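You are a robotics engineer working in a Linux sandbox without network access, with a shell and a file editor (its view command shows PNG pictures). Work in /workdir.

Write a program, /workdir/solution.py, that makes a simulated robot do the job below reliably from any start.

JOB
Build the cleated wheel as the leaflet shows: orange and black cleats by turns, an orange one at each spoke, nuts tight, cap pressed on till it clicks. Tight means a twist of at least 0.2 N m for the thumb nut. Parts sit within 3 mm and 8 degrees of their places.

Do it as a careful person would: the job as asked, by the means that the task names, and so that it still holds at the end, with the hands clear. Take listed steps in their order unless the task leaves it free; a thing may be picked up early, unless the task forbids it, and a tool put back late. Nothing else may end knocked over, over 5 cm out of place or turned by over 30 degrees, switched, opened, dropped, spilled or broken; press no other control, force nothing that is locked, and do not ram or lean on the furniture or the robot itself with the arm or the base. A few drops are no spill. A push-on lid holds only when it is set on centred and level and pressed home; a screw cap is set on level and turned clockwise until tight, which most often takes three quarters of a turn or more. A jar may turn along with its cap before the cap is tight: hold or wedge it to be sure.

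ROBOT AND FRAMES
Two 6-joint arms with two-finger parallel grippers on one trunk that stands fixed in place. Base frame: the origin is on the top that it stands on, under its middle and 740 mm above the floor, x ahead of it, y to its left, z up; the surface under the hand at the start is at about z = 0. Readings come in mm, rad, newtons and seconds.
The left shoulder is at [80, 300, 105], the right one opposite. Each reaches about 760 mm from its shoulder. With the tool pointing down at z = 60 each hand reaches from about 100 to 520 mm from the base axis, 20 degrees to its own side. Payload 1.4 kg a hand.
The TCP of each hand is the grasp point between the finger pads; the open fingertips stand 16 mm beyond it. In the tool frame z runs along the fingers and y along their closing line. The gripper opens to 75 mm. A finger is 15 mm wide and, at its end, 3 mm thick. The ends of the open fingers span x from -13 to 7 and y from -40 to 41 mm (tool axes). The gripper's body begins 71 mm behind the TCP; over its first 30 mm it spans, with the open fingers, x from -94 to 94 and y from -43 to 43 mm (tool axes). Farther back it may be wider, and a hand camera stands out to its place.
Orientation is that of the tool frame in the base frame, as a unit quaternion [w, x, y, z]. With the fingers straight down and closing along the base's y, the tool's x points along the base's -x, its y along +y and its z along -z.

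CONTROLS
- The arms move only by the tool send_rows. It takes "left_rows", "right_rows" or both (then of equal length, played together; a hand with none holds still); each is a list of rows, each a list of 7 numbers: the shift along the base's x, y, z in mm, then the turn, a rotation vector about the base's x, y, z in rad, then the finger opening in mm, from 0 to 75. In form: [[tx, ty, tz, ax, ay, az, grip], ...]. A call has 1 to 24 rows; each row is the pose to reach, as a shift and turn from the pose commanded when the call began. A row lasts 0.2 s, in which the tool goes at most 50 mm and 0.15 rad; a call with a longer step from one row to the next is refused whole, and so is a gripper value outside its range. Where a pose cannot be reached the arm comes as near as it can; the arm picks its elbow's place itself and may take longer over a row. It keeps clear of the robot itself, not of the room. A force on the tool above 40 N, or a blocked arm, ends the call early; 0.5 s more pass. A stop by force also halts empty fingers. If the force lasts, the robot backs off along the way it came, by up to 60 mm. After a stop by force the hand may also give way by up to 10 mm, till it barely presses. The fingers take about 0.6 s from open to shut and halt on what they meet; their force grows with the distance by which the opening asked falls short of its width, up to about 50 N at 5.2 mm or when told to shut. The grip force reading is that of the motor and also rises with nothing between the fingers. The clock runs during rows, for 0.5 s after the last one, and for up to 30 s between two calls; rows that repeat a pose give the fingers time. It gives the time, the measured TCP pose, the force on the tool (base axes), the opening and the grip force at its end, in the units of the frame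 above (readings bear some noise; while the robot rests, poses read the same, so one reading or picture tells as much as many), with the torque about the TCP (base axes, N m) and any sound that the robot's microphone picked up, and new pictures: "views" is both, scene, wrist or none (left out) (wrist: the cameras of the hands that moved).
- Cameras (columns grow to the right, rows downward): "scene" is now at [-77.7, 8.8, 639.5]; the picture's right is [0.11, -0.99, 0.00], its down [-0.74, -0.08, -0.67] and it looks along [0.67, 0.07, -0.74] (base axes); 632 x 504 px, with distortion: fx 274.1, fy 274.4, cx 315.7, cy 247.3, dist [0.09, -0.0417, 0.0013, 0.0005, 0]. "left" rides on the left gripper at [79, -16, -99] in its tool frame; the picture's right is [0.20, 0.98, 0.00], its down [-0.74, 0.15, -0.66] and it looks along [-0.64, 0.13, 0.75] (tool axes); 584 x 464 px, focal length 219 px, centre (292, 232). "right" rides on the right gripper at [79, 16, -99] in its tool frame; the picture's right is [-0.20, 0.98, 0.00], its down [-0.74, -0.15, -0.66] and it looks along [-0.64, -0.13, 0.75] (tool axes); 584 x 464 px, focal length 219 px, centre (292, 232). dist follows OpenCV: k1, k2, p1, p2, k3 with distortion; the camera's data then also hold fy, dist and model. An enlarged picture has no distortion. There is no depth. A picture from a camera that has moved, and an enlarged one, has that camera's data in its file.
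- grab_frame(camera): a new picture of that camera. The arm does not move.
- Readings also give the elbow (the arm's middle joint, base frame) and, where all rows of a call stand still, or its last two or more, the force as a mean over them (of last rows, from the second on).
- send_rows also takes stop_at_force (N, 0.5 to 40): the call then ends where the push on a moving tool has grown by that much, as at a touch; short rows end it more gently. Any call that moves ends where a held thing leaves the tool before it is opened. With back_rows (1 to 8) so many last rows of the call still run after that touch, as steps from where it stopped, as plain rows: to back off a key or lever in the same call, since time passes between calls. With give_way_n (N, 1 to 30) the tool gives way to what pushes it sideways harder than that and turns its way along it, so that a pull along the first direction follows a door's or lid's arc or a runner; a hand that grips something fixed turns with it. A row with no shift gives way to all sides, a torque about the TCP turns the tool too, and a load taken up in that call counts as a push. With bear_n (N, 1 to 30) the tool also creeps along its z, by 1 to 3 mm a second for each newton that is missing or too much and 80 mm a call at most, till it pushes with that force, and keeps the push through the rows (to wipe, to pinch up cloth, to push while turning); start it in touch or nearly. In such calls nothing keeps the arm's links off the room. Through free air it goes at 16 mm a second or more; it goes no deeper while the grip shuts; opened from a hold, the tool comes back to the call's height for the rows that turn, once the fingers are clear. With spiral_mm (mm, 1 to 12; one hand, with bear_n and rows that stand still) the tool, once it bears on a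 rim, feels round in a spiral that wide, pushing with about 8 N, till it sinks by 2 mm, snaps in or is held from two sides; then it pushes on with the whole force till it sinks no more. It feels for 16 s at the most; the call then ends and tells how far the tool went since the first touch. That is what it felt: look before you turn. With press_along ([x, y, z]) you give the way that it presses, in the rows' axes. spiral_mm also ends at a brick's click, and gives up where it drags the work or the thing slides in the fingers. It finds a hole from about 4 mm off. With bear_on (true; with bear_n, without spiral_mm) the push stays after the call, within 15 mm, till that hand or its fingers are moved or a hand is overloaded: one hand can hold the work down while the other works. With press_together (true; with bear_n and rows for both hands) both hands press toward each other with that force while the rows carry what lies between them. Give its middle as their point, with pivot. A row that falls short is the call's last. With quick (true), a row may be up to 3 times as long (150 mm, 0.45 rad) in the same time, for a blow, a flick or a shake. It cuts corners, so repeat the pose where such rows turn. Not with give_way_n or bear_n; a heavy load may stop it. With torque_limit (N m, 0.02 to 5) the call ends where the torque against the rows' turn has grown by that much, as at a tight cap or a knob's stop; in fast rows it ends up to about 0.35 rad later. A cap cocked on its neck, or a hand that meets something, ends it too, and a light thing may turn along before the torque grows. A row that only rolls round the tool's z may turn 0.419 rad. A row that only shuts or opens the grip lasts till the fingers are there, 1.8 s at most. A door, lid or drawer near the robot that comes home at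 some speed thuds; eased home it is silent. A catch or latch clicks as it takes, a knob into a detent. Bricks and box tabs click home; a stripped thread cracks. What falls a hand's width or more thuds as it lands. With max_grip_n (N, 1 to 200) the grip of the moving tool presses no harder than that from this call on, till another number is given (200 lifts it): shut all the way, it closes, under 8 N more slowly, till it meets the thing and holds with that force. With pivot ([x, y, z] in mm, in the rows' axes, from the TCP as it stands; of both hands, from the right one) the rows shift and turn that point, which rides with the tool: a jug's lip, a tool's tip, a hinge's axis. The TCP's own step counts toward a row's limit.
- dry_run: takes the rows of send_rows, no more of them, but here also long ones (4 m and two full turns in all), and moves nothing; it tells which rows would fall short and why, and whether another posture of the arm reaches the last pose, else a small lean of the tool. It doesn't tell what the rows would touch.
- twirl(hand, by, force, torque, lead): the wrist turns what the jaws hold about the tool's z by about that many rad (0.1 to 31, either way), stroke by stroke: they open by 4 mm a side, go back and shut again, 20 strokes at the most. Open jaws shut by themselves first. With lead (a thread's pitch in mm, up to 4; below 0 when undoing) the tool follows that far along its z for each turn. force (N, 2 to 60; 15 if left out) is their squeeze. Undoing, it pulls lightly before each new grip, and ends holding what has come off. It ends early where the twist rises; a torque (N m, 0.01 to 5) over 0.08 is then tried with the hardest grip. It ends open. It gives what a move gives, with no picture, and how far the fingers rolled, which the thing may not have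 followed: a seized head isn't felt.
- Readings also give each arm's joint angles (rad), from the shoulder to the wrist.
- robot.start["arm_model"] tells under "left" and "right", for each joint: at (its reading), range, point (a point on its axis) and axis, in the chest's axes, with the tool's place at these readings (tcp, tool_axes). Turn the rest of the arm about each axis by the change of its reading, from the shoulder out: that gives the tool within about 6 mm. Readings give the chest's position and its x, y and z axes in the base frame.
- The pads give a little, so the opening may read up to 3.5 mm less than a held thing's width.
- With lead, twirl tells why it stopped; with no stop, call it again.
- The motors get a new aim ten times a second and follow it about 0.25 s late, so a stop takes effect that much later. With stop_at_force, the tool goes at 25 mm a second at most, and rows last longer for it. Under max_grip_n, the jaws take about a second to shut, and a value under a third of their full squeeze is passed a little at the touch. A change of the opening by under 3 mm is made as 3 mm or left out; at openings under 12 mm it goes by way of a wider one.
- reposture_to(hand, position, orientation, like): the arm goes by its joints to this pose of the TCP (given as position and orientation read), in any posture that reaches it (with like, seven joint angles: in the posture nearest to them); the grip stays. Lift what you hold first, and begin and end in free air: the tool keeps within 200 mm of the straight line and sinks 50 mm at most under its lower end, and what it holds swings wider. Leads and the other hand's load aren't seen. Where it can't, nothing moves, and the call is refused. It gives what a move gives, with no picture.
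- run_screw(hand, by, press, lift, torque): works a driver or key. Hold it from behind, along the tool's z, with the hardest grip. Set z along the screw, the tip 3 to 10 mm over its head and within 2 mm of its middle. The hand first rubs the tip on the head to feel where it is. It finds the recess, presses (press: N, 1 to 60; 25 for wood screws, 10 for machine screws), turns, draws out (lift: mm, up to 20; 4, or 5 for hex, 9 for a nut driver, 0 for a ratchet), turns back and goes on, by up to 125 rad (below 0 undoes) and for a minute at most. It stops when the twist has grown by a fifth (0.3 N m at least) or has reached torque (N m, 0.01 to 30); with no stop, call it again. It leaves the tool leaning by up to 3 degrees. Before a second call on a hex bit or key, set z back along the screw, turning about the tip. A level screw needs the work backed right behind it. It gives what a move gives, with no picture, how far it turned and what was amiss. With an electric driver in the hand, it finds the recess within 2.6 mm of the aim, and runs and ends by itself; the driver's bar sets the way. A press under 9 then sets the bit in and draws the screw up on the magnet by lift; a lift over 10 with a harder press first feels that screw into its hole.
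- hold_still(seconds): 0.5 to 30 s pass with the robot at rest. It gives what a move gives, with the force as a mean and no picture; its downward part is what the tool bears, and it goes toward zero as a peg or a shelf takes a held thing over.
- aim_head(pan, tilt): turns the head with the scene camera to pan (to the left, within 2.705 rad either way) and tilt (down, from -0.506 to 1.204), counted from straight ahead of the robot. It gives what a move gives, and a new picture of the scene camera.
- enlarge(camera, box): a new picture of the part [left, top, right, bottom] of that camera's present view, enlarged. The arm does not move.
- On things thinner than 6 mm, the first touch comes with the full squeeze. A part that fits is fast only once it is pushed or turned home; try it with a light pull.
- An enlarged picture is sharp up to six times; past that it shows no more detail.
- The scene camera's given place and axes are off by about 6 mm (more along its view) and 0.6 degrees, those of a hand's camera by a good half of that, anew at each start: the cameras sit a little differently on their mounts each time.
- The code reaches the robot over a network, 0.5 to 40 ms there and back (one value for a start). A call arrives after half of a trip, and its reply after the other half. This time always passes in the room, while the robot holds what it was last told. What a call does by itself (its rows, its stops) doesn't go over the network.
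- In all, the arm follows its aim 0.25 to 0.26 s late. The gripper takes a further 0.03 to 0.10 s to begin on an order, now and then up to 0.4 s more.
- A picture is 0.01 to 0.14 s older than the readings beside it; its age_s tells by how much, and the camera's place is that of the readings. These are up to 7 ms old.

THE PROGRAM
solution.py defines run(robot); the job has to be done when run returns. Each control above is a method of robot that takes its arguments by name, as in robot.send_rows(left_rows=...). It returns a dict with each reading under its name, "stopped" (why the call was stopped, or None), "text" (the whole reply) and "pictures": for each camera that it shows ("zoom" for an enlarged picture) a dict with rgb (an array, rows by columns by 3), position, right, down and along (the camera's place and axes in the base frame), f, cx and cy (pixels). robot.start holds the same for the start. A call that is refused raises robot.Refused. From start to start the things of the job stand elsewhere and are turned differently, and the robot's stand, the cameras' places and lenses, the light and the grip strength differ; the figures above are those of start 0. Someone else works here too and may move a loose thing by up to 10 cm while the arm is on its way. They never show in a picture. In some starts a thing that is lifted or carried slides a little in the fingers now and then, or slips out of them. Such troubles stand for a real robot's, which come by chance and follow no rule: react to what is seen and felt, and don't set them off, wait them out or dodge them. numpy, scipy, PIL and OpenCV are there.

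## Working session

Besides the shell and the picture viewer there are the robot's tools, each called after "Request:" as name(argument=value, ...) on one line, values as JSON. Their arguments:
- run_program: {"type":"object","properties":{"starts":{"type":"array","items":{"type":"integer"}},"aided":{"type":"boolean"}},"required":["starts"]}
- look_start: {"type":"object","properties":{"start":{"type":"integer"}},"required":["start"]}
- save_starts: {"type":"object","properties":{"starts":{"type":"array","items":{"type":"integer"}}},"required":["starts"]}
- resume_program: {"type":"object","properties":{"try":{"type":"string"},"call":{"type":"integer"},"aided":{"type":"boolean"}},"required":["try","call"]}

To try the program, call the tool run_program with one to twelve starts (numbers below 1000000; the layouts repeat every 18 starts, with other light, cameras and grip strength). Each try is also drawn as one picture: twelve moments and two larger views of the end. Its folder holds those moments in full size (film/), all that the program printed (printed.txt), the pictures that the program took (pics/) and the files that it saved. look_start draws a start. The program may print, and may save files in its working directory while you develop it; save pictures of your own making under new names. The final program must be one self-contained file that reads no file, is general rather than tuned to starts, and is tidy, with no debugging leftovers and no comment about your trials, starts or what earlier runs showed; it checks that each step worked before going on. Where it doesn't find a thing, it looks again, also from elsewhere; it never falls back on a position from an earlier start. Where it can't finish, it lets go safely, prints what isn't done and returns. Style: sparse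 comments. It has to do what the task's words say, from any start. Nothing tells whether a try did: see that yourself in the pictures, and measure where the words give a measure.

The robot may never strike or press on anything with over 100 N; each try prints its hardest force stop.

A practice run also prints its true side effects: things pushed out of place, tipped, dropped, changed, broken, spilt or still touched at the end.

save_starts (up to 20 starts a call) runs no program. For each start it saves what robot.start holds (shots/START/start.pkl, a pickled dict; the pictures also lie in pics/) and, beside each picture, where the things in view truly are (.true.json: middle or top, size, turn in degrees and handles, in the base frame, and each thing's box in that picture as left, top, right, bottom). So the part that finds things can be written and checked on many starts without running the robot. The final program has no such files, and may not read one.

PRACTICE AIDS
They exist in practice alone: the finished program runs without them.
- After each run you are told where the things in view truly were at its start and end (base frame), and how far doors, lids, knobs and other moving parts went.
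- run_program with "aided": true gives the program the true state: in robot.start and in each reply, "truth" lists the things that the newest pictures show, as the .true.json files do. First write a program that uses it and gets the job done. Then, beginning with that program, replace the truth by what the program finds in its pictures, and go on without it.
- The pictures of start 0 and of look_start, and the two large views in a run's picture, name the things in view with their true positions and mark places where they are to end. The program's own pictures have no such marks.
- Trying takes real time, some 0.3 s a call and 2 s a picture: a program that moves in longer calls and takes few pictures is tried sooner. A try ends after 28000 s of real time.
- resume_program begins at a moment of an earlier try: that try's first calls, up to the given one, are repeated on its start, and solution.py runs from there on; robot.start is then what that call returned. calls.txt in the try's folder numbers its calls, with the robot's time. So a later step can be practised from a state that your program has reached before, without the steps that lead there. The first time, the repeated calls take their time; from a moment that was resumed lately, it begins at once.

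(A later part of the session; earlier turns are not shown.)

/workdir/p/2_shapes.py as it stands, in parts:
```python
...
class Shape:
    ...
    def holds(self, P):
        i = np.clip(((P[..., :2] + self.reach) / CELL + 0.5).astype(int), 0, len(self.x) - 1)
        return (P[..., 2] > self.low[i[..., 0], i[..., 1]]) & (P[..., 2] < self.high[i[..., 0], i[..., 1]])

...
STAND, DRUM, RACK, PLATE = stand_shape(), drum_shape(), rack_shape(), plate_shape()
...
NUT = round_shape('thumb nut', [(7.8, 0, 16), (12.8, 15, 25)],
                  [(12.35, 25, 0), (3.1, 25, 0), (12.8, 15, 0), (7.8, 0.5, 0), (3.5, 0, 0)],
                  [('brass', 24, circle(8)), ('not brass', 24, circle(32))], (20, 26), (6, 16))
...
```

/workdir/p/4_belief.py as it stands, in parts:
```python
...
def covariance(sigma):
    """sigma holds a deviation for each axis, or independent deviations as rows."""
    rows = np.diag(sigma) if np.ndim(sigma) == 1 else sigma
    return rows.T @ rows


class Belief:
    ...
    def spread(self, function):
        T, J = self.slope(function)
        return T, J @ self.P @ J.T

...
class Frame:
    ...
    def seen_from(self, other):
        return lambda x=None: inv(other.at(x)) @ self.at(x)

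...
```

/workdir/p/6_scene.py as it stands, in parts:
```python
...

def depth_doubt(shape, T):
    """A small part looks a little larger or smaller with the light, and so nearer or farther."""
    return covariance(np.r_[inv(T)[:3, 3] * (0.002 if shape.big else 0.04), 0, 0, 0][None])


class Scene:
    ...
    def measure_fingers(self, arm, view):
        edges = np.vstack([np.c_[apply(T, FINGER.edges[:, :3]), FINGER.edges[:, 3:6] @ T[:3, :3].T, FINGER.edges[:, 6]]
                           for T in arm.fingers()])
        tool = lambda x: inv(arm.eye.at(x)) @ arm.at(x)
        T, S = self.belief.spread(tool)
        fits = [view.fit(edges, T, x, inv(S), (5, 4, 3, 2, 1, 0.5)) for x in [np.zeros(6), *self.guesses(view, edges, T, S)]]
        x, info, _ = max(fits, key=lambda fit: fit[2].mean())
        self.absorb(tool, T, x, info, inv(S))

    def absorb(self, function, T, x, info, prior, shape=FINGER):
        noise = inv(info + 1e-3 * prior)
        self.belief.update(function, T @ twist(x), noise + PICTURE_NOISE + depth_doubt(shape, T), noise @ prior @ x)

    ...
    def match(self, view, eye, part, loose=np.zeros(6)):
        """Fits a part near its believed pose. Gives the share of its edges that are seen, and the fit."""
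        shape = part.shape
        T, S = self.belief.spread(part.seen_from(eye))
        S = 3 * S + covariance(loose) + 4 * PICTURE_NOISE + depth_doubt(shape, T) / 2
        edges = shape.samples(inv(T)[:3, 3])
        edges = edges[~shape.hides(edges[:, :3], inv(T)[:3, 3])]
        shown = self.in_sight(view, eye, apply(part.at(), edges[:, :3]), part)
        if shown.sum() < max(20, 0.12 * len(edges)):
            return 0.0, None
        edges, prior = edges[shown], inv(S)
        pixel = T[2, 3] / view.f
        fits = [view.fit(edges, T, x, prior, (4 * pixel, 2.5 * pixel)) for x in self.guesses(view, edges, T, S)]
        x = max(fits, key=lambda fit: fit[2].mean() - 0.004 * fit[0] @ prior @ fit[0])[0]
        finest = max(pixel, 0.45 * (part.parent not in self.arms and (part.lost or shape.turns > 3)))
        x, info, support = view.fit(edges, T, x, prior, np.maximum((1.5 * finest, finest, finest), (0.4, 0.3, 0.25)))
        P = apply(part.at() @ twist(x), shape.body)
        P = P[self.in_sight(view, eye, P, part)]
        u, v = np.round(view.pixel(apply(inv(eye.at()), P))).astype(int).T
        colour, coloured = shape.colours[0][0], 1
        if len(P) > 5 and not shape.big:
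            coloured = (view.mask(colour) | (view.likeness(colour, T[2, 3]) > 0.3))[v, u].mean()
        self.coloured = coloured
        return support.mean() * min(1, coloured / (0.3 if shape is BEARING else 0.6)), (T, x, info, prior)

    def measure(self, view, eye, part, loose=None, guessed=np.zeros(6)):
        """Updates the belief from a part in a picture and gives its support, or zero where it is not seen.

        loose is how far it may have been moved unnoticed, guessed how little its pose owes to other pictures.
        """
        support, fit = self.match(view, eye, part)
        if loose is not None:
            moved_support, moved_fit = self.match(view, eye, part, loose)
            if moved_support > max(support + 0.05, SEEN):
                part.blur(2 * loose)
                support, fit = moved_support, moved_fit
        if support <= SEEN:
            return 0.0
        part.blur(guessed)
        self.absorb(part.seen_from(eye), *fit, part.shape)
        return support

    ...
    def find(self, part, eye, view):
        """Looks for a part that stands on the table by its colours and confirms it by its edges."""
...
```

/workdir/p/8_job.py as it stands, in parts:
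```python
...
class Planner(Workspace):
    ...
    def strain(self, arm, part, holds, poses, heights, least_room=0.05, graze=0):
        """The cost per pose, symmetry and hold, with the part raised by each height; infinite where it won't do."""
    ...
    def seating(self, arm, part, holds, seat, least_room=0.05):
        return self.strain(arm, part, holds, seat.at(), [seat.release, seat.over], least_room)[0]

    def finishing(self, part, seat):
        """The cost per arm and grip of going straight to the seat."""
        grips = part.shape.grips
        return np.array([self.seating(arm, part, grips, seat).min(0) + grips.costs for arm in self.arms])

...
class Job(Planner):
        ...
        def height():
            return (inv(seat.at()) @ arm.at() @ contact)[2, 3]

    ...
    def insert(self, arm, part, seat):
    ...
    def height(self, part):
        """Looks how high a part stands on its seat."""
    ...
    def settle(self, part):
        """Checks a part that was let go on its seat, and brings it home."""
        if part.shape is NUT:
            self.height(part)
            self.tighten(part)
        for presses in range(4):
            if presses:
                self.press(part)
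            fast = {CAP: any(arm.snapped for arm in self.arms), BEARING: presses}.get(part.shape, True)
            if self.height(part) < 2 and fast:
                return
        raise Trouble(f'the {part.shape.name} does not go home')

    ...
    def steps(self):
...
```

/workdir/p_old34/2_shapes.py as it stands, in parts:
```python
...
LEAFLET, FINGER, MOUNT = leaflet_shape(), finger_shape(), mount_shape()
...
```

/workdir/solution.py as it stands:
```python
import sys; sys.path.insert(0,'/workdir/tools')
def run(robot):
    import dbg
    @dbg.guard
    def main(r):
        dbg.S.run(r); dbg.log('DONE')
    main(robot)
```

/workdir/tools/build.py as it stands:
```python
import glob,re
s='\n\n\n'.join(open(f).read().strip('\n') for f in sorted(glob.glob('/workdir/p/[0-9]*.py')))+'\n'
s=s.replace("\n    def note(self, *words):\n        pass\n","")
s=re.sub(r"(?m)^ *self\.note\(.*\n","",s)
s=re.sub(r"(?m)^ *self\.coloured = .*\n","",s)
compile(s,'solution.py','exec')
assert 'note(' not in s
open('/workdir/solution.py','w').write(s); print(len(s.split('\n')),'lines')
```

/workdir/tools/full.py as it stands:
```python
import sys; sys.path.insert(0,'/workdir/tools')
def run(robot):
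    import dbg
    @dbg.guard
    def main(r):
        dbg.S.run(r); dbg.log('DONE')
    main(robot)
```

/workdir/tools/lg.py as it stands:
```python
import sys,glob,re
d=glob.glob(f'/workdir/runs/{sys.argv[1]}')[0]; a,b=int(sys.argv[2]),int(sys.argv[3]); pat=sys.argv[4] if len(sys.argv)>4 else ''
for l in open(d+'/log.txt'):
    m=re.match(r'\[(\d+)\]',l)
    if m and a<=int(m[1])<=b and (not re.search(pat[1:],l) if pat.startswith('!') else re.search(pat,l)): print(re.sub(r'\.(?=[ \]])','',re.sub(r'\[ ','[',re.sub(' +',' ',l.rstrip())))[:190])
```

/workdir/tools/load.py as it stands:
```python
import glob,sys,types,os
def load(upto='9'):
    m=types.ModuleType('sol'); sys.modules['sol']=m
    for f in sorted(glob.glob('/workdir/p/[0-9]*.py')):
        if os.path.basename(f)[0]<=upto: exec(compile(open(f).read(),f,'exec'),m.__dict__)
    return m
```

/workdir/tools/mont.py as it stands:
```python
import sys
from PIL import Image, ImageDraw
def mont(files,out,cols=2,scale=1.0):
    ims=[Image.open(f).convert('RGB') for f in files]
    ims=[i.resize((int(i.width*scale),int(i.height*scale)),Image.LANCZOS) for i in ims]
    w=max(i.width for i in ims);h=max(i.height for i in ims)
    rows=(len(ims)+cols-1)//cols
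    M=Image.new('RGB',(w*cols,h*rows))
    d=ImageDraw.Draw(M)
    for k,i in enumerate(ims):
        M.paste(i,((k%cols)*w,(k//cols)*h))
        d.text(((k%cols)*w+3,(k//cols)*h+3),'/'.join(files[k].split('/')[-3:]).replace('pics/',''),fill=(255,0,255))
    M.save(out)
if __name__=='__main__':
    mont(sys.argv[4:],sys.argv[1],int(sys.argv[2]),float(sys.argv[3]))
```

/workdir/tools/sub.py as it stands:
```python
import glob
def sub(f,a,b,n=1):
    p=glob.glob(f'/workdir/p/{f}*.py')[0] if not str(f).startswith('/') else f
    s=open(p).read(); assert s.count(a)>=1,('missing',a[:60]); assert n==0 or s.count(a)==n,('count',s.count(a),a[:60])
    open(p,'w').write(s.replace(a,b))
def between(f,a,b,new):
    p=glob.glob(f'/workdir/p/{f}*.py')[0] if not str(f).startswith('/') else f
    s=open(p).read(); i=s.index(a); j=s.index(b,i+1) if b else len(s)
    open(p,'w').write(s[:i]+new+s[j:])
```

View /workdir/tmp/m.jpg

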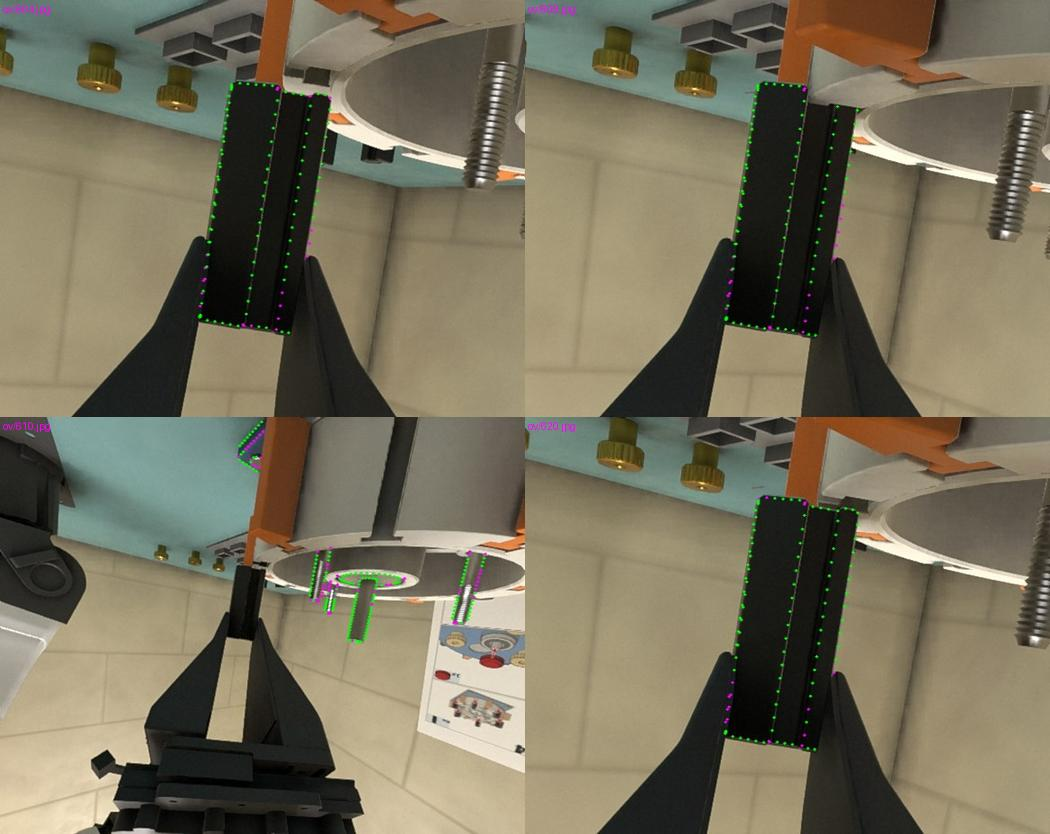

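```bash
cd /workdir;  python3 tools/lg.py 059_start103 1140 1156 '!match' | cut -c1-170 | head -20; echo; python3 tools/lg.py 059_start107 975 1000 '!match' | cut -c1-170 | head -22; echo;  python3 tools/lg.py 059_start106 1276 1280 'match|SEAT' | cut -c1-170
```

```text
[1140] move right 1 [221 -326 105] err [-1.5 0.1 5.5] [0 -3 -21 27 -5 -35] F [-2.5 -2.2 17.3]
[1140] SINK 12 -2.2 [-2.5 -2.2 17.3] 6
[1142] move right 1 [221 -326 104] err [-1.8 -0.1 5.6] [-5 3 -25 33 -9 -38] F [-2.7 -0.2 20.3]
[1142] SINK 15 -2.6 [-2.7 -0.2 20.3] 6
[1144] move right 1 [223 -329 104] err [-0.8 -0.2 6.6] [-5 12 -33 38 -4 -22] F [-0.7 -0.5 16.9]
[1144] SINK 15 -2.0 [-0.7 -0.5 16.9] 5
[1146] move right 1 [223 -329 104] err [-1 -0.3 5.8] [0 9 -29 35 2 -26] F [-0.8 -2.3 20.4]
[1146] SINK 18 -2.2 [-0.8 -2.3 20.4] 5
[1148] send_rows ["right hand out of reach, approached as far as the arm can: row 7 (row 7: the arm would meet the robot's body; short by 2.0 mm and 0.105 rad)"] None
[1149] TROUBLE the right arm stopped: out of reach
[1150] grip right (0,) 34.8 52.8
[1151] move right 5 [221 -326 162] err [2.2 -1.2 -2.2] [2 14 2 -8 5 4] F [0.6 0.4 -1.1]
[1153] move right 2 [222 -320 168] err [-0.7 0.3 0.1] [-1 -1 -1 3 -3 -1] F [-1.2 -1.3 -0.7]
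[1155] miss [-0.44 -0.46 56.54 38.39 -37.47 -1.94]
[1156] move right 2 [223 -321 158] err [-0.6 0.2 -2.5] [-3 9 3 2 -4 -3] F [0.6 1 -0.9]

[975] dry_run ["right hand would fall short: row 24 (row 24: the arm would meet the robot's body; short by 13.0 mm and 0.14 rad; no clear posture reaches the last pose fr
[976] dry_run ["right hand would fall short: row 22, 23, 24 (row 22: the arm would meet the robot's body; short by 3.0 mm and 0.035 rad; no clear posture reaches the last
[977] dry_run ["right hand would fall short: row 22, 24 (row 22: the arm would meet the robot's body; short by 3.0 mm and 0.017 rad; no clear posture reaches the last pos
[978] dry_run ["right hand would fall short: row 24 (row 24: the arm would meet the robot's body; short by 6.0 mm and 0.07 rad; no clear posture reaches the last pose fro
[979] dry_run ["right hand would fall short: row 24 (row 24: the arm would meet the robot's body; short by 6.0 mm and 0.07 rad; no clear posture reaches the last pose fro
[980] dry_run ["right hand would fall short: row 24 (row 24: the arm would meet the robot's body; short by 11.0 mm and 0.035 rad; no clear posture reaches the last pose f
[981] dry_run ["right hand would fall short: row 23, 24 (row 23: the arm would meet the robot's body; short by 3.0 mm and 0.035 rad; no clear posture reaches the last pos
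[982] dry_run ["right hand would fall short: row 24 (row 24: the arm would meet the robot's body; short by 7.0 mm and 0.017 rad; no clear posture reaches the last pose fr
[983] dry_run ["right hand would fall short: row 23, 24 (row 23: the arm would meet the robot's body; short by 10.0 mm and 0.105 rad; no clear posture reaches the last po
[984] dry_run ["right hand would fall short: row 24 (row 24: the arm would meet the robot's body; short by 10.0 mm and 0.017 rad; no clear posture reaches the last pose f
[985] dry_run ["right hand would fall short: row 22, 23, 24 (row 22: the arm would meet the robot's body; short by 4.0 mm and 0.017 rad; no clear posture reaches the last
[986] dry_run ["right hand would fall short: row 24 (row 24: the arm would meet the robot's body; short by 5.0 mm and 0.052 rad; no clear posture reaches the last pose fr
[987] dry_run ["right hand would fall short: row 24 (row 24: the arm would meet the robot's body; short by 3.0 mm and 0.0 rad; another posture of the arm reaches the last
[989] PLAN thumb nut 2.43 right 29 17.0 [0 0 50]
[991] move right 2 [157 -301 81] err [0.6 -1.1 2.1] [-6 -17 -3 5 4 -4] F [0.9 0.6 1.1]
[993] send_rows ["right hand out of reach, approached as far as the arm can: row 4 (row 4: the arm would meet the robot's body; short by 10.0 mm and 0.0 rad)"] None
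[994] TROUBLE the right arm stopped: out of reach
[995] grip right (np.float64(50.8),) 50.7 0.1
[996] move right 6 [162 -302 115] err [1.3 0.3 1.6] [4 2 -7 3 5 0] F [-0.4 0.1 0.4]
[997] dry_run ["right hand would fall short: row 7, 8, 9, 10, 11, 12, 13, 14, 15, 16, 17, 18, 19, 20, 21, 22, 23, 24 (row 7: the arm would meet the robot's body; short by
[998] dry_run ["right hand would fall short: row 11, 12, 13, 14, 15, 16, 17, 18, 19, 20, 21, 22, 23, 24 (row 11: the arm would meet the robot's body; short by 16.0 mm and
[999] dry_run ["right hand would fall short: row 13, 14, 15, 16, 17, 18, 19, 20, 21, 22, 23, 24 (row 13: the arm would meet the robot's body; short by 20.0 mm and 0.07 ra

[1278] match right stand hidden
[1278] match right drum hidden
[1278] match#802 right clamp plate sup 0.72 col 1.00 n 352 chi 1.1 [-0.1 -1 -0.6 -1.3 0.1 2 ]
[1279] match#803 right cap sup 0.54 col 0.97 n 116 chi 0.7 [0.9 1.8 4.4 -1.4 0.4 0 ]
[1279] match#804 right cap loose sup 0.54 col 0.97 n 116 chi 0.7 [0.9 1.8 4.4 -1.5 0.4 0 ]
[1280] match#805 scene cap sup 0.37 col 0.58 n 119 chi 0.1 [-0.4 -1.1 1.4 0.9 -0.3 -0 ]
[1280] match#806 scene cap loose sup 0.47 col 0.71 n 119 chi 1.3 [-0.2 -0.6 -10.8 0 -0 -0 ]
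[1280] SEATED [-0.12 -0 -11.29 -0.26 0.04 0.01]
```

```bash
cd /workdir/runs/059_start106 && python3 ../../tools/mont.py /workdir/tmp/m.jpg 3 0.7 ov/803.jpg ov/805.jpg ov/806.jpg; cd /workdir;  python3 tools/lg.py 059_start107 1000 1060 '!match|dry_run' | cut -c1-150 | head -20
```

```text
[1039] PLAN thumb nut 3.54 right 28 24.0 [0 0 50]
[1041] move right 2 [157 -300 80] err [-1.4 -0.4 -0.1] [-0 2 2 3 -4 1] F [-0.4 0.3 0.8]
[1043] move right 4 [158 -301 50] err [-1.5 -1.2 -0.7] [8 -4 9 -0 2 -6] F [0.3 -0.7 1.4]
[1045] move right 2 [157 -301 30] err [-1.9 0.1 -1.6] [5 6 6 -5 -3 12] F [0.1 -0.7 1.4]
[1050] grip right (0,) 24.7 52.6
[1050] PICK 26.0 [27.4 28.79 30.19] 24.7
[1051] move right 7 [157 -300 88] err [2.7 0.6 -0.4] [-8 0 -4 -8 1 -13] F [0.1 0.6 -1.1]
[1056] move right 3 [230 -81 153] err [-2.2 -1.6 -2.6] [-0 -3 12 -0 1 -3] F [-0.7 0 0.5]
[1059] miss [0.95 -2.36 38.15 -7.48 -6.97 -2.71]
[1060] move right 1 [230 -82 142] err [-0.5 0.3 -0.5] [2 7 -5 7 1 -0] F [0.5 1.4 0.5]
```

View /workdir/tmp/m.jpg

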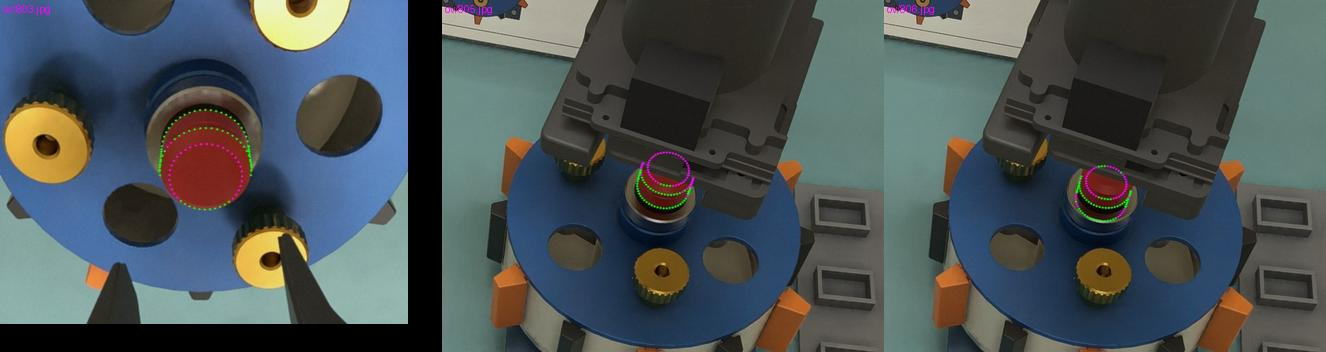

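```bash
cd /workdir && python3 - <<'E'
import sys; sys.path.insert(0,'tools')
from sub import *
sub('6_','''def depth_doubt(shape, T):
    """A small part looks a little larger or smaller with the light, and so nearer or farther."""
    return covariance(np.r_[inv(T)[:3, 3] * (0.002 if shape.big else 0.04), 0, 0, 0][None])
''','''def depth_doubt(shape, T, point=0):
    """A small part looks a little larger or smaller with the light, and so a point of it nearer or farther."""
    return covariance(np.r_[(inv(T)[:3, 3] - point) * (0.002 if shape.big else 0.04), 0, 0, 0][None])
''')
sub('6_',"        self.absorb(tool, T, x, info, inv(S))\n","        self.absorb(tool, T, x, info, inv(S), depth_doubt(FINGER, T))\n")
sub('6_',"info, prior, shape=FINGER):","info, prior, doubt):")
sub('6_',"noise + PICTURE_NOISE + depth_doubt(shape, T), noise","noise + PICTURE_NOISE + doubt, noise")
sub('6_',"        S = 3 * S + covariance(loose) + 4 * PICTURE_NOISE + depth_doubt(shape, T) / 2\n","")
sub('6_',"        shape = part.shape\n        T, S = self.belief.spread(part.seen_from(eye))\n        edges","        shape, held = part.shape, part.parent in self.arms\n        T, S = self.belief.spread(part.seen_from(eye))\n        edges")
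sub('6_',"        edges, prior = edges[shown], inv(S)\n","""        doubt = depth_doubt(shape, T, 0 if held else edges[shown, :3].mean(0))
        S = 3 * S + covariance(loose) + 4 * PICTURE_NOISE + doubt / 2
        edges, prior = edges[shown], inv(S)
""")
sub('6_',"(part.parent not in self.arms and (part.lost","(not held and (part.lost")
sub('6_',"(T, x, info, prior)\n","(T, x, info, prior, doubt)\n")
sub('6_',"*fit, part.shape)","*fit)")
sub(8,"self.height(part) < 2 and fast","self.height(part) < (3 if presses else 2) and fast")
sub(8,'''        return self.strain(arm, part, holds, seat.at(), [seat.release, seat.over], least_room)[0]
''','''        low_camera = 6 * np.maximum(-(part.shape.symmetry[:, None] @ holds.poses)[..., 2, 0] - 0.4, 0)
        return self.strain(arm, part, holds, seat.at(), [seat.release, seat.over], least_room)[0] + low_camera
''')
E
grep -n "def add" -A8 p/2_shapes.py | head -12; python3 - <<'E'
import sys; sys.path.insert(0,'/workdir/tools')
from load import load
S=load(); import numpy as np
print(S.DRUM.grips.poses[:5,2,0].round(2), S.NUT.grips.poses[:12,2,0].round(2))
E
```

```text
17:    def add(self, point, width, yaws, tilts, pad=10.0, edge=0.0, cost=0.0, rolls=(0,)):
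18-        """The point comes to lie between the fingers, pad mm beyond the TCP and edge mm toward the camera."""
19-        yaw, tilt, roll = lattice(yaws, np.radians(tilts), np.radians(rolls)).T
20-        poses = shift(point) @ turn(Z, yaw) @ turn(Y, np.pi - tilt) @ turn(Z, roll) @ shift((-edge, 0, -pad))
21-        self.poses = np.vstack([self.poses, poses])
22-        self.widths, self.costs = np.r_[self.widths, 0 * yaw + width], np.r_[self.costs, 0 * yaw + cost]
23-
24-
25-class Shape:
--
54:    def add(self, P, D, bright):
55-        """bright is 1 or -1 where the picture is brighter left or right of the edge, seen from above."""
[-0.   -0.17 -0.34 -0.47 -0.57] [-0.   -0.17 -0.34 -0.47 -0.57 -0.67 -0.71 -0.74  0.79  0.71  0.62  0.52]
```

```bash
cd /workdir && python3 - <<'E'
import sys; sys.path.insert(0,'tools')
from sub import *
sub(8,"low_camera = 6 * np.maximum(-(part.shape.symmetry[:, None] @ holds.poses)[..., 2, 0] - 0.4, 0)","low_camera = 20 * np.maximum(-(part.shape.symmetry[:, None] @ holds.poses)[..., 2, 0] - 0.72, 0)")
E
python3 tools/build.py && cp tools/full.py solution.py; rm -rf runs/0[0-4]*/pics runs/0[0-4]*/film
```

```text
2055 lines
```

Request:
run_program(starts=[108,109,110,111,112,113,114,115,116,117])

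```text
start 108: the program ran to its end; ended at 3 s after 1 calls; force stops 0; side effects: none; picture: runs/060_start108/film.png
truly, at the start (base frame, mm): wheel drum middle [252.0, 250.0, 23.0], turned -95.0 degrees; tall cleat middle [355.0, -171.0, 27.0], turned -82.0 degrees; low cleat middle [368.0, -270.0, 27.0], turned -82.0 degrees; tall cleat middle [361.0, -220.0, 27.0], turned -82.0 degrees; low cleat middle [374.0, -319.0, 27.0], turned -82.0 degrees; tall cleat middle [404.0, -164.0, 27.0], turned -82.0 degrees; low cleat middle [417.0, -263.0, 27.0], turned -82.0 degrees; tall cleat middle [411.0, -213.0, 27.0], turned -82.0 degrees; low cleat middle [424.0, -313.0, 27.0], turned -82.0 degrees; tall cleat middle [454.0, -157.0, 27.0], turned -82.0 degrees; low cleat middle [467.0, -256.0, 27.0], turned -82.0 degrees; tall cleat middle [460.0, -207.0, 27.0], turned -82.0 degrees; low cleat middle [474.0, -306.0, 27.0], turned -82.0 degrees; clamp plate middle [292.0, 446.0, 8.0], turned -114.0 degrees; flanged bearing middle [470.0, 240.0, 11.0], turned -83.0 degrees; thumb nut middle [261.0, -339.0, 13.0], turned -65.0 degrees
truly, at the end (base frame, mm): wheel drum middle [252.0, 250.0, 23.0], turned -95.0 degrees; tall cleat middle [355.0, -171.0, 27.0], turned -82.0 degrees; low cleat middle [368.0, -270.0, 27.0], turned -82.0 degrees; tall cleat middle [361.0, -220.0, 27.0], turned -82.0 degrees; low cleat middle [374.0, -319.0, 27.0], turned -82.0 degrees; tall cleat middle [404.0, -164.0, 27.0], turned -82.0 degrees; low cleat middle [417.0, -263.0, 27.0], turned -82.0 degrees; tall cleat middle [411.0, -213.0, 27.0], turned -82.0 degrees; low cleat middle [424.0, -313.0, 27.0], turned -82.0 degrees; tall cleat middle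 [454.0, -157.0, 27.0], turned -82.0 degrees; low cleat middle [467.0, -256.0, 27.0], turned -82.0 degrees; tall cleat middle [460.0, -207.0, 27.0], turned -82.0 degrees; low cleat middle [474.0, -306.0, 27.0], turned -82.0 degrees; clamp plate middle [292.0, 446.0, 8.0], turned -114.0 degrees; flanged bearing middle [470.0, 240.0, 11.0], turned -83.0 degrees; thumb nut middle [261.0, -339.0, 13.0], turned -65.0 degrees
    if after: after(s,r,*a,**k)
              ~~~~~^^^^^^^^^^^^
  File "/workdir/tools/dbg.py", line 44, in match_after
    overlay(view,''); T,x,info,prior=r[1]
                      ^^^^^^^^^^^^^^
ValueError: too many values to unpack (expected 4)

start 109: the program ran to its end; ended at 3 s after 1 calls; force stops 0; side effects: none; picture: runs/060_start109/film.png
truly, at the start (base frame, mm): wheel drum middle [271.0, 209.0, 23.0], turned -109.0 degrees; tall cleat middle [258.0, -215.0, 27.0], turned -72.0 degrees; low cleat middle [290.0, -310.0, 27.0], turned -72.0 degrees; tall cleat middle [274.0, -263.0, 27.0], turned -72.0 degrees; low cleat middle [305.0, -358.0, 27.0], turned -72.0 degrees; tall cleat middle [306.0, -200.0, 27.0], turned -72.0 degrees; low cleat middle [337.0, -295.0, 27.0], turned -72.0 degrees; tall cleat middle [321.0, -247.0, 27.0], turned -72.0 degrees; low cleat middle [353.0, -342.0, 27.0], turned -72.0 degrees; tall cleat middle [353.0, -184.0, 27.0], turned -72.0 degrees; low cleat middle [385.0, -279.0, 27.0], turned -72.0 degrees; tall cleat middle [369.0, -232.0, 27.0], turned -72.0 degrees; low cleat middle [400.0, -327.0, 27.0], turned -72.0 degrees; clamp plate middle [242.0, 463.0, 8.0], turned -130.0 degrees; flanged bearing middle [413.0, 319.0, 11.0], turned -72.0 degrees; thumb nut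 middle [319.0, -419.0, 13.0], turned -87.0 degrees
truly, at the end (base frame, mm): wheel drum middle [271.0, 209.0, 23.0], turned -109.0 degrees; tall cleat middle [258.0, -215.0, 27.0], turned -72.0 degrees; low cleat middle [290.0, -310.0, 27.0], turned -72.0 degrees; tall cleat middle [274.0, -263.0, 27.0], turned -72.0 degrees; low cleat middle [305.0, -358.0, 27.0], turned -72.0 degrees; tall cleat middle [306.0, -200.0, 27.0], turned -72.0 degrees; low cleat middle [337.0, -295.0, 27.0], turned -72.0 degrees; tall cleat middle [321.0, -247.0, 27.0], turned -72.0 degrees; low cleat middle [353.0, -342.0, 27.0], turned -72.0 degrees; tall cleat middle [353.0, -184.0, 27.0], turned -72.0 degrees; low cleat middle [385.0, -279.0, 27.0], turned -72.0 degrees; tall cleat middle [369.0, -232.0, 27.0], turned -72.0 degrees; low cleat middle [400.0, -327.0, 27.0], turned -72.0 degrees; clamp plate middle [242.0, 463.0, 8.0], turned -130.0 degrees; flanged bearing middle [413.0, 319.0, 11.0], turned -72.0 degrees; thumb nut middle [319.0, -419.0, 13.0], turned -87.0 degrees
    if after: after(s,r,*a,**k)
              ~~~~~^^^^^^^^^^^^
  File "/workdir/tools/dbg.py", line 44, in match_after
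    overlay(view,''); T,x,info,prior=r[1]
                      ^^^^^^^^^^^^^^
ValueError: too many values to unpack (expected 4)

start 110: the program ran to its end; ended at 3 s after 1 calls; force stops 0; side effects: none; picture: runs/060_start110/film.png
truly, at the start (base frame, mm): wheel drum middle [235.0, 202.0, 23.0], turned -102.0 degrees; tall cleat middle [243.0, -193.0, 27.0], turned -85.0 degrees; low cleat middle [251.0, -292.0, 27.0], turned -85.0 degrees; tall cleat middle [247.0, -243.0, 27.0], turned -85.0 degrees; low cleat middle [255.0, -342.0, 27.0], turned -85.0 degrees; tall cleat middle [293.0, -189.0, 27.0], turned -85.0 degrees; low cleat middle [301.0, -288.0, 27.0], turned -85.0 degrees; tall cleat middle [297.0, -239.0, 27.0], turned -85.0 degrees; low cleat middle [305.0, -338.0, 27.0], turned -85.0 degrees; tall cleat middle [343.0, -185.0, 27.0], turned -85.0 degrees; low cleat middle [351.0, -284.0, 27.0], turned -85.0 degrees; tall cleat middle [347.0, -235.0, 27.0], turned -85.0 degrees; low cleat middle [355.0, -334.0, 27.0], turned -85.0 degrees; clamp plate middle [286.0, 397.0, 8.0], turned -84.0 degrees; flanged bearing middle [488.0, 246.0, 11.0], turned -71.0 degrees; thumb nut middle [162.0, -315.0, 13.0], turned -87.0 degrees
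truly, at the end (base frame, mm): wheel drum middle [235.0, 202.0, 23.0], turned -102.0 degrees; tall cleat middle [243.0, -193.0, 27.0], turned -85.0 degrees; low cleat middle [251.0, -292.0, 27.0], turned -85.0 degrees; tall cleat middle [247.0, -243.0, 27.0], turned -85.0 degrees; low cleat middle [255.0, -342.0, 27.0], turned -85.0 degrees; tall cleat middle [293.0, -189.0, 27.0], turned -85.0 degrees; low cleat middle [301.0, -288.0, 27.0], turned -85.0 degrees; tall cleat middle [297.0, -239.0, 27.0], turned -85.0 degrees; low cleat middle [305.0, -338.0, 27.0], turned -85.0 degrees; tall cleat middle [343.0, -185.0, 27.0], turned -85.0 degrees; low cleat middle [351.0, -284.0, 27.0], turned -85.0 degrees; tall cleat middle [347.0, -235.0, 27.0], turned -85.0 degrees; low cleat middle [355.0, -334.0, 27.0], turned -85.0 degrees; clamp plate middle [286.0, 397.0, 8.0], turned -84.0 degrees; flanged bearing middle [488.0, 246.0, 11.0], turned -71.0 degrees; thumb nut middle [162.0, -315.0, 13.0], turned -87.0 degrees
    if after: after(s,r,*a,**k)
              ~~~~~^^^^^^^^^^^^
  File "/workdir/tools/dbg.py", line 44, in match_after
    overlay(view,''); T,x,info,prior=r[1]
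                      ^^^^^^^^^^^^^^
ValueError: too many values to unpack (expected 4)

start 111: the program ran to its end; ended at 3 s after 1 calls; force stops 0; side effects: none; picture: runs/060_start111/film.png
truly, at the start (base frame, mm): wheel drum middle [228.0, 226.0, 23.0], turned -44.0 degrees; tall cleat middle [331.0, -220.0, 27.0], turned -80.0 degrees; low cleat middle [348.0, -319.0, 27.0], turned -80.0 degrees; tall cleat middle [339.0, -270.0, 27.0], turned -80.0 degrees; low cleat middle [357.0, -368.0, 27.0], turned -80.0 degrees; tall cleat middle [380.0, -212.0, 27.0], turned -80.0 degrees; low cleat middle [397.0, -310.0, 27.0], turned -80.0 degrees; tall cleat middle [389.0, -261.0, 27.0], turned -80.0 degrees; low cleat middle [406.0, -360.0, 27.0], turned -80.0 degrees; tall cleat middle [429.0, -203.0, 27.0], turned -80.0 degrees; low cleat middle [447.0, -302.0, 27.0], turned -80.0 degrees; tall cleat middle [438.0, -252.0, 27.0], turned -80.0 degrees; low cleat middle [455.0, -351.0, 27.0], turned -80.0 degrees; clamp plate middle [377.0, 447.0, 8.0], turned -82.0 degrees; flanged bearing middle [425.0, 301.0, 11.0], turned -76.0 degrees; thumb nut middle [147.0, -456.0, 13.0], turned -104.0 degrees
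truly, at the end (base frame, mm): wheel drum middle [228.0, 226.0, 23.0], turned -44.0 degrees; tall cleat middle [331.0, -220.0, 27.0], turned -80.0 degrees; low cleat middle [348.0, -319.0, 27.0], turned -80.0 degrees; tall cleat middle [339.0, -270.0, 27.0], turned -80.0 degrees; low cleat middle [357.0, -368.0, 27.0], turned -80.0 degrees; tall cleat middle [380.0, -212.0, 27.0], turned -80.0 degrees; low cleat middle [397.0, -310.0, 27.0], turned -80.0 degrees; tall cleat middle [389.0, -261.0, 27.0], turned -80.0 degrees; low cleat middle [406.0, -360.0, 27.0], turned -80.0 degrees; tall cleat middle [429.0, -203.0, 27.0], turned -80.0 degrees; low cleat middle [447.0, -302.0, 27.0], turned -80.0 degrees; tall cleat middle [438.0, -252.0, 27.0], turned -80.0 degrees; low cleat middle [455.0, -351.0, 27.0], turned -80.0 degrees; clamp plate middle [377.0, 447.0, 8.0], turned -82.0 degrees; flanged bearing middle [425.0, 301.0, 11.0], turned -76.0 degrees; thumb nut middle [147.0, -456.0, 13.0], turned -104.0 degrees
    if after: after(s,r,*a,**k)
              ~~~~~^^^^^^^^^^^^
  File "/workdir/tools/dbg.py", line 44, in match_after
    overlay(view,''); T,x,info,prior=r[1]
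                      ^^^^^^^^^^^^^^
ValueError: too many values to unpack (expected 4)

start 112: the program ran to its end; ended at 3 s after 1 calls; force stops 0; side effects: none; picture: runs/060_start112/film.png
truly, at the start (base frame, mm): wheel drum middle [221.0, 220.0, 23.0], turned -67.0 degrees; tall cleat middle [275.0, -174.0, 27.0], turned -90.0 degrees; low cleat middle [276.0, -274.0, 27.0], turned -90.0 degrees; tall cleat middle [275.0, -224.0, 27.0], turned -90.0 degrees; low cleat middle [276.0, -324.0, 27.0], turned -90.0 degrees; tall cleat middle [325.0, -174.0, 27.0], turned -90.0 degrees; low cleat middle [326.0, -274.0, 27.0], turned -90.0 degrees; tall cleat middle [325.0, -224.0, 27.0], turned -90.0 degrees; low cleat middle [326.0, -324.0, 27.0], turned -90.0 degrees; tall cleat middle [375.0, -174.0, 27.0], turned -90.0 degrees; low cleat middle [376.0, -274.0, 27.0], turned -90.0 degrees; tall cleat middle [375.0, -224.0, 27.0], turned -90.0 degrees; low cleat middle [376.0, -324.0, 27.0], turned -90.0 degrees; clamp plate middle [389.0, 468.0, 8.0], turned -85.0 degrees; flanged bearing middle [261.0, 370.0, 11.0], turned -98.0 degrees; thumb nut middle [302.0, -457.0, 13.0], turned -59.0 degrees
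truly, at the end (base frame, mm): wheel drum middle [221.0, 220.0, 23.0], turned -67.0 degrees; tall cleat middle [275.0, -174.0, 27.0], turned -90.0 degrees; low cleat middle [276.0, -274.0, 27.0], turned -90.0 degrees; tall cleat middle [275.0, -224.0, 27.0], turned -90.0 degrees; low cleat middle [276.0, -324.0, 27.0], turned -90.0 degrees; tall cleat middle [325.0, -174.0, 27.0], turned -90.0 degrees; low cleat middle [326.0, -274.0, 27.0], turned -90.0 degrees; tall cleat middle [325.0, -224.0, 27.0], turned -90.0 degrees; low cleat middle [326.0, -324.0, 27.0], turned -90.0 degrees; tall cleat middle [375.0, -174.0, 27.0], turned -90.0 degrees; low cleat middle [376.0, -274.0, 27.0], turned -90.0 degrees; tall cleat middle [375.0, -224.0, 27.0], turned -90.0 degrees; low cleat middle [376.0, -324.0, 27.0], turned -90.0 degrees; clamp plate middle [389.0, 468.0, 8.0], turned -85.0 degrees; flanged bearing middle [261.0, 370.0, 11.0], turned -98.0 degrees; thumb nut middle [302.0, -457.0, 13.0], turned -59.0 degrees
    if after: after(s,r,*a,**k)
              ~~~~~^^^^^^^^^^^^
  File "/workdir/tools/dbg.py", line 44, in match_after
    overlay(view,''); T,x,info,prior=r[1]
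                      ^^^^^^^^^^^^^^
ValueError: too many values to unpack (expected 4)

start 113: the program ran to its end; ended at 3 s after 1 calls; force stops 0; side effects: none; picture: runs/060_start113/film.png
truly, at the start (base frame, mm): wheel drum middle [120.0, -107.0, 23.0], turned -15.0 degrees; tall cleat middle [413.0, -284.0, 27.0], turned -62.0 degrees; low cleat middle [460.0, -372.0, 27.0], turned -62.0 degrees; tall cleat middle [436.0, -328.0, 27.0], turned -62.0 degrees; low cleat middle [484.0, -416.0, 27.0], turned -62.0 degrees; tall cleat middle [457.0, -260.0, 27.0], turned -62.0 degrees; low cleat middle [504.0, -348.0, 27.0], turned -62.0 degrees; tall cleat middle [480.0, -304.0, 27.0], turned -62.0 degrees; low cleat middle [528.0, -392.0, 27.0], turned -62.0 degrees; tall cleat middle [501.0, -237.0, 27.0], turned -62.0 degrees; low cleat middle [548.0, -325.0, 27.0], turned -62.0 degrees; tall cleat middle [524.0, -281.0, 27.0], turned -62.0 degrees; low cleat middle [572.0, -369.0, 27.0], turned -62.0 degrees; clamp plate middle [-72.0, 185.0, 8.0], turned -53.0 degrees; flanged bearing middle [45.0, 103.0, 11.0], turned -65.0 degrees; thumb nut middle [546.0, -497.0, 13.0], turned -46.0 degrees
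truly, at the end (base frame, mm): wheel drum middle [120.0, -107.0, 23.0], turned -15.0 degrees; tall cleat middle [413.0, -284.0, 27.0], turned -62.0 degrees; low cleat middle [460.0, -372.0, 27.0], turned -62.0 degrees; tall cleat middle [436.0, -328.0, 27.0], turned -62.0 degrees; low cleat middle [484.0, -416.0, 27.0], turned -62.0 degrees; tall cleat middle [457.0, -260.0, 27.0], turned -62.0 degrees; low cleat middle [504.0, -348.0, 27.0], turned -62.0 degrees; tall cleat middle [480.0, -304.0, 27.0], turned -62.0 degrees; low cleat middle [528.0, -392.0, 27.0], turned -62.0 degrees; tall cleat middle [501.0, -237.0, 27.0], turned -62.0 degrees; low cleat middle [548.0, -325.0, 27.0], turned -62.0 degrees; tall cleat middle [524.0, -281.0, 27.0], turned -62.0 degrees; low cleat middle [572.0, -369.0, 27.0], turned -62.0 degrees; clamp plate middle [-72.0, 185.0, 8.0], turned -53.0 degrees; flanged bearing middle [45.0, 103.0, 11.0], turned -65.0 degrees; thumb nut middle [546.0, -497.0, 13.0], turned -46.0 degrees
    if after: after(s,r,*a,**k)
              ~~~~~^^^^^^^^^^^^
  File "/workdir/tools/dbg.py", line 44, in match_after
    overlay(view,''); T,x,info,prior=r[1]
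                      ^^^^^^^^^^^^^^
ValueError: too many values to unpack (expected 4)

start 114: the program ran to its end; ended at 3 s after 1 calls; force stops 0; side effects: none; picture: runs/060_start114/film.png
truly, at the start (base frame, mm): wheel drum middle [285.0, 212.0, 23.0], turned -89.0 degrees; tall cleat middle [228.0, -182.0, 27.0], turned -97.0 degrees; low cleat middle [217.0, -281.0, 27.0], turned -97.0 degrees; tall cleat middle [222.0, -231.0, 27.0], turned -97.0 degrees; low cleat middle [211.0, -331.0, 27.0], turned -97.0 degrees; tall cleat middle [278.0, -188.0, 27.0], turned -97.0 degrees; low cleat middle [266.0, -287.0, 27.0], turned -97.0 degrees; tall cleat middle [272.0, -237.0, 27.0], turned -97.0 degrees; low cleat middle [260.0, -337.0, 27.0], turned -97.0 degrees; tall cleat middle [328.0, -193.0, 27.0], turned -97.0 degrees; low cleat middle [316.0, -293.0, 27.0], turned -97.0 degrees; tall cleat middle [322.0, -243.0, 27.0], turned -97.0 degrees; low cleat middle [310.0, -342.0, 27.0], turned -97.0 degrees; clamp plate middle [225.0, 431.0, 8.0], turned -141.0 degrees; flanged bearing middle [416.0, 301.0, 11.0], turned -115.0 degrees; thumb nut middle [336.0, -429.0, 13.0], turned -93.0 degrees
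truly, at the end (base frame, mm): wheel drum middle [285.0, 212.0, 23.0], turned -89.0 degrees; tall cleat middle [228.0, -182.0, 27.0], turned -97.0 degrees; low cleat middle [217.0, -281.0, 27.0], turned -97.0 degrees; tall cleat middle [222.0, -231.0, 27.0], turned -97.0 degrees; low cleat middle [211.0, -331.0, 27.0], turned -97.0 degrees; tall cleat middle [278.0, -188.0, 27.0], turned -97.0 degrees; low cleat middle [266.0, -287.0, 27.0], turned -97.0 degrees; tall cleat middle [272.0, -237.0, 27.0], turned -97.0 degrees; low cleat middle [260.0, -337.0, 27.0], turned -97.0 degrees; tall cleat middle [328.0, -193.0, 27.0], turned -97.0 degrees; low cleat middle [316.0, -293.0, 27.0], turned -97.0 degrees; tall cleat middle [322.0, -243.0, 27.0], turned -97.0 degrees; low cleat middle [310.0, -342.0, 27.0], turned -97.0 degrees; clamp plate middle [225.0, 431.0, 8.0], turned -141.0 degrees; flanged bearing middle [416.0, 301.0, 11.0], turned -115.0 degrees; thumb nut middle [336.0, -429.0, 13.0], turned -93.0 degrees
    if after: after(s,r,*a,**k)
              ~~~~~^^^^^^^^^^^^
  File "/workdir/tools/dbg.py", line 44, in match_after
    overlay(view,''); T,x,info,prior=r[1]
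                      ^^^^^^^^^^^^^^
ValueError: too many values to unpack (expected 4)

start 115: the program ran to its end; ended at 3 s after 1 calls; force stops 0; side effects: none; picture: runs/060_start115/film.png
truly, at the start (base frame, mm): wheel drum middle [236.0, 235.0, 23.0], turned -90.0 degrees; tall cleat middle [157.0, -214.0, 27.0], turned -75.0 degrees; low cleat middle [184.0, -310.0, 27.0], turned -75.0 degrees; tall cleat middle [171.0, -262.0, 27.0], turned -75.0 degrees; low cleat middle [197.0, -358.0, 27.0], turned -75.0 degrees; tall cleat middle [206.0, -200.0, 27.0], turned -75.0 degrees; low cleat middle [232.0, -297.0, 27.0], turned -75.0 degrees; tall cleat middle [219.0, -249.0, 27.0], turned -75.0 degrees; low cleat middle [245.0, -345.0, 27.0], turned -75.0 degrees; tall cleat middle [254.0, -187.0, 27.0], turned -75.0 degrees; low cleat middle [280.0, -284.0, 27.0], turned -75.0 degrees; tall cleat middle [267.0, -235.0, 27.0], turned -75.0 degrees; low cleat middle [294.0, -332.0, 27.0], turned -75.0 degrees; clamp plate middle [319.0, 447.0, 8.0], turned -125.0 degrees; flanged bearing middle [470.0, 357.0, 11.0], turned -97.0 degrees; thumb nut middle [402.0, -359.0, 13.0], turned -128.0 degrees
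truly, at the end (base frame, mm): wheel drum middle [236.0, 235.0, 23.0], turned -90.0 degrees; tall cleat middle [157.0, -214.0, 27.0], turned -75.0 degrees; low cleat middle [184.0, -310.0, 27.0], turned -75.0 degrees; tall cleat middle [171.0, -262.0, 27.0], turned -75.0 degrees; low cleat middle [197.0, -358.0, 27.0], turned -75.0 degrees; tall cleat middle [206.0, -200.0, 27.0], turned -75.0 degrees; low cleat middle [232.0, -297.0, 27.0], turned -75.0 degrees; tall cleat middle [219.0, -249.0, 27.0], turned -75.0 degrees; low cleat middle [245.0, -345.0, 27.0], turned -75.0 degrees; tall cleat middle [254.0, -187.0, 27.0], turned -75.0 degrees; low cleat middle [280.0, -284.0, 27.0], turned -75.0 degrees; tall cleat middle [267.0, -235.0, 27.0], turned -75.0 degrees; low cleat middle [294.0, -332.0, 27.0], turned -75.0 degrees; clamp plate middle [319.0, 447.0, 8.0], turned -125.0 degrees; flanged bearing middle [470.0, 357.0, 11.0], turned -97.0 degrees; thumb nut middle [402.0, -359.0, 13.0], turned -128.0 degrees
    if after: after(s,r,*a,**k)
              ~~~~~^^^^^^^^^^^^
  File "/workdir/tools/dbg.py", line 44, in match_after
    overlay(view,''); T,x,info,prior=r[1]
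                      ^^^^^^^^^^^^^^
ValueError: too many values to unpack (expected 4)

start 116: the program ran to its end; ended at 3 s after 1 calls; force stops 0; side effects: none; picture: runs/060_start116/film.png
truly, at the start (base frame, mm): wheel drum middle [223.0, 218.0, 23.0], turned -88.0 degrees; tall cleat middle [205.0, -206.0, 27.0], turned -89.0 degrees; low cleat middle [206.0, -306.0, 27.0], turned -89.0 degrees; tall cleat middle [205.0, -256.0, 27.0], turned -89.0 degrees; low cleat middle [206.0, -356.0, 27.0], turned -89.0 degrees; tall cleat middle [255.0, -206.0, 27.0], turned -89.0 degrees; low cleat middle [256.0, -306.0, 27.0], turned -89.0 degrees; tall cleat middle [255.0, -256.0, 27.0], turned -89.0 degrees; low cleat middle [256.0, -356.0, 27.0], turned -89.0 degrees; tall cleat middle [305.0, -205.0, 27.0], turned -89.0 degrees; low cleat middle [306.0, -305.0, 27.0], turned -89.0 degrees; tall cleat middle [305.0, -255.0, 27.0], turned -89.0 degrees; low cleat middle [306.0, -355.0, 27.0], turned -89.0 degrees; clamp plate middle [389.0, 438.0, 8.0], turned -83.0 degrees; flanged bearing middle [448.0, 328.0, 11.0], turned -118.0 degrees; thumb nut middle [385.0, -366.0, 13.0], turned -56.0 degrees
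truly, at the end (base frame, mm): wheel drum middle [223.0, 218.0, 23.0], turned -88.0 degrees; tall cleat middle [205.0, -206.0, 27.0], turned -89.0 degrees; low cleat middle [206.0, -306.0, 27.0], turned -89.0 degrees; tall cleat middle [205.0, -256.0, 27.0], turned -89.0 degrees; low cleat middle [206.0, -356.0, 27.0], turned -89.0 degrees; tall cleat middle [255.0, -206.0, 27.0], turned -89.0 degrees; low cleat middle [256.0, -306.0, 27.0], turned -89.0 degrees; tall cleat middle [255.0, -256.0, 27.0], turned -89.0 degrees; low cleat middle [256.0, -356.0, 27.0], turned -89.0 degrees; tall cleat middle [305.0, -205.0, 27.0], turned -89.0 degrees; low cleat middle [306.0, -305.0, 27.0], turned -89.0 degrees; tall cleat middle [305.0, -255.0, 27.0], turned -89.0 degrees; low cleat middle [306.0, -355.0, 27.0], turned -89.0 degrees; clamp plate middle [389.0, 438.0, 8.0], turned -83.0 degrees; flanged bearing middle [448.0, 328.0, 11.0], turned -118.0 degrees; thumb nut middle [385.0, -366.0, 13.0], turned -56.0 degrees
    if after: after(s,r,*a,**k)
              ~~~~~^^^^^^^^^^^^
  File "/workdir/tools/dbg.py", line 44, in match_after
    overlay(view,''); T,x,info,prior=r[1]
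                      ^^^^^^^^^^^^^^
ValueError: too many values to unpack (expected 4)

start 117: the program ran to its end; ended at 3 s after 1 calls; force stops 0; side effects: none; picture: runs/060_start117/film.png
truly, at the start (base frame, mm): wheel drum middle [182.0, -127.0, 23.0], turned -108.0 degrees; tall cleat middle [147.0, -453.0, 27.0], turned -81.0 degrees; low cleat middle [162.0, -552.0, 27.0], turned -81.0 degrees; tall cleat middle [154.0, -503.0, 27.0], turned -81.0 degrees; low cleat middle [170.0, -601.0, 27.0], turned -81.0 degrees; tall cleat middle [196.0, -446.0, 27.0], turned -81.0 degrees; low cleat middle [211.0, -544.0, 27.0], turned -81.0 degrees; low cleat middle [219.0, -594.0, 27.0], turned -81.0 degrees; tall cleat middle [245.0, -438.0, 27.0], turned -81.0 degrees; low cleat middle [261.0, -537.0, 27.0], turned -81.0 degrees; tall cleat middle [253.0, -487.0, 27.0], turned -81.0 degrees; low cleat middle [268.0, -586.0, 27.0], turned -81.0 degrees; clamp plate middle [217.0, 96.0, 8.0], turned -145.0 degrees; flanged bearing middle [426.0, 27.0, 11.0], turned -102.0 degrees; thumb nut middle [90.0, -549.0, 13.0], turned -91.0 degrees; thumb nut middle [376.0, -546.0, 13.0], turned -62.0 degrees
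truly, at the end (base frame, mm): wheel drum middle [182.0, -127.0, 23.0], turned -108.0 degrees; tall cleat middle [147.0, -453.0, 27.0], turned -81.0 degrees; low cleat middle [162.0, -552.0, 27.0], turned -81.0 degrees; tall cleat middle [154.0, -503.0, 27.0], turned -81.0 degrees; low cleat middle [170.0, -601.0, 27.0], turned -81.0 degrees; tall cleat middle [196.0, -446.0, 27.0], turned -81.0 degrees; low cleat middle [211.0, -544.0, 27.0], turned -81.0 degrees; tall cleat middle [204.0, -495.0, 27.0], turned -81.0 degrees; low cleat middle [219.0, -594.0, 27.0], turned -81.0 degrees; tall cleat middle [245.0, -438.0, 27.0], turned -81.0 degrees; low cleat middle [261.0, -537.0, 27.0], turned -81.0 degrees; tall cleat middle [253.0, -487.0, 27.0], turned -81.0 degrees; low cleat middle [268.0, -586.0, 27.0], turned -81.0 degrees; clamp plate middle [217.0, 96.0, 8.0], turned -145.0 degrees; flanged bearing middle [426.0, 27.0, 11.0], turned -102.0 degrees; thumb nut middle [90.0, -549.0, 13.0], turned -91.0 degrees
    if after: after(s,r,*a,**k)
              ~~~~~^^^^^^^^^^^^
  File "/workdir/tools/dbg.py", line 44, in match_after
    overlay(view,''); T,x,info,prior=r[1]
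                      ^^^^^^^^^^^^^^
ValueError: too many values to unpack (expected 4)
```

```bash
cd /workdir && sed -i 's/T,x,info,prior=r\[1\]/T,x,info,prior=r[1][:4]/' tools/dbg.py && cat > tools/smoke.py <<'E'
import sys,os,pickle; sys.path.insert(0,'/workdir/tools')
os.makedirs('/workdir/tmp/smoke',exist_ok=True); os.chdir('/workdir/tmp/smoke')
import dbg
from dbg import S,np
class R:
    start=pickle.load(open('/workdir/shots/0/start.pkl','rb'))
    class Refused(Exception): pass
S.Eye.zoom=lambda s,*a:s.first
j=S.Job(R())
print([j.find(p,j.head,j.head.first) for p in j.parts[:10]])
for parts,seats in j.steps():
    if parts[0].found: print(parts[0].shape.name,j.finishing(parts[0],seats[0]).min().round(1),end='; ')
E
python3 tools/smoke.py; python3 -m pyflakes --version 2>/dev/null; rm -rf runs/060*
```

```text
[True, True, True, False, False, True, True, True, True, False]
drum 0.8; thumb nut 0.6; bearing 0.7; cap 0.6; 
```

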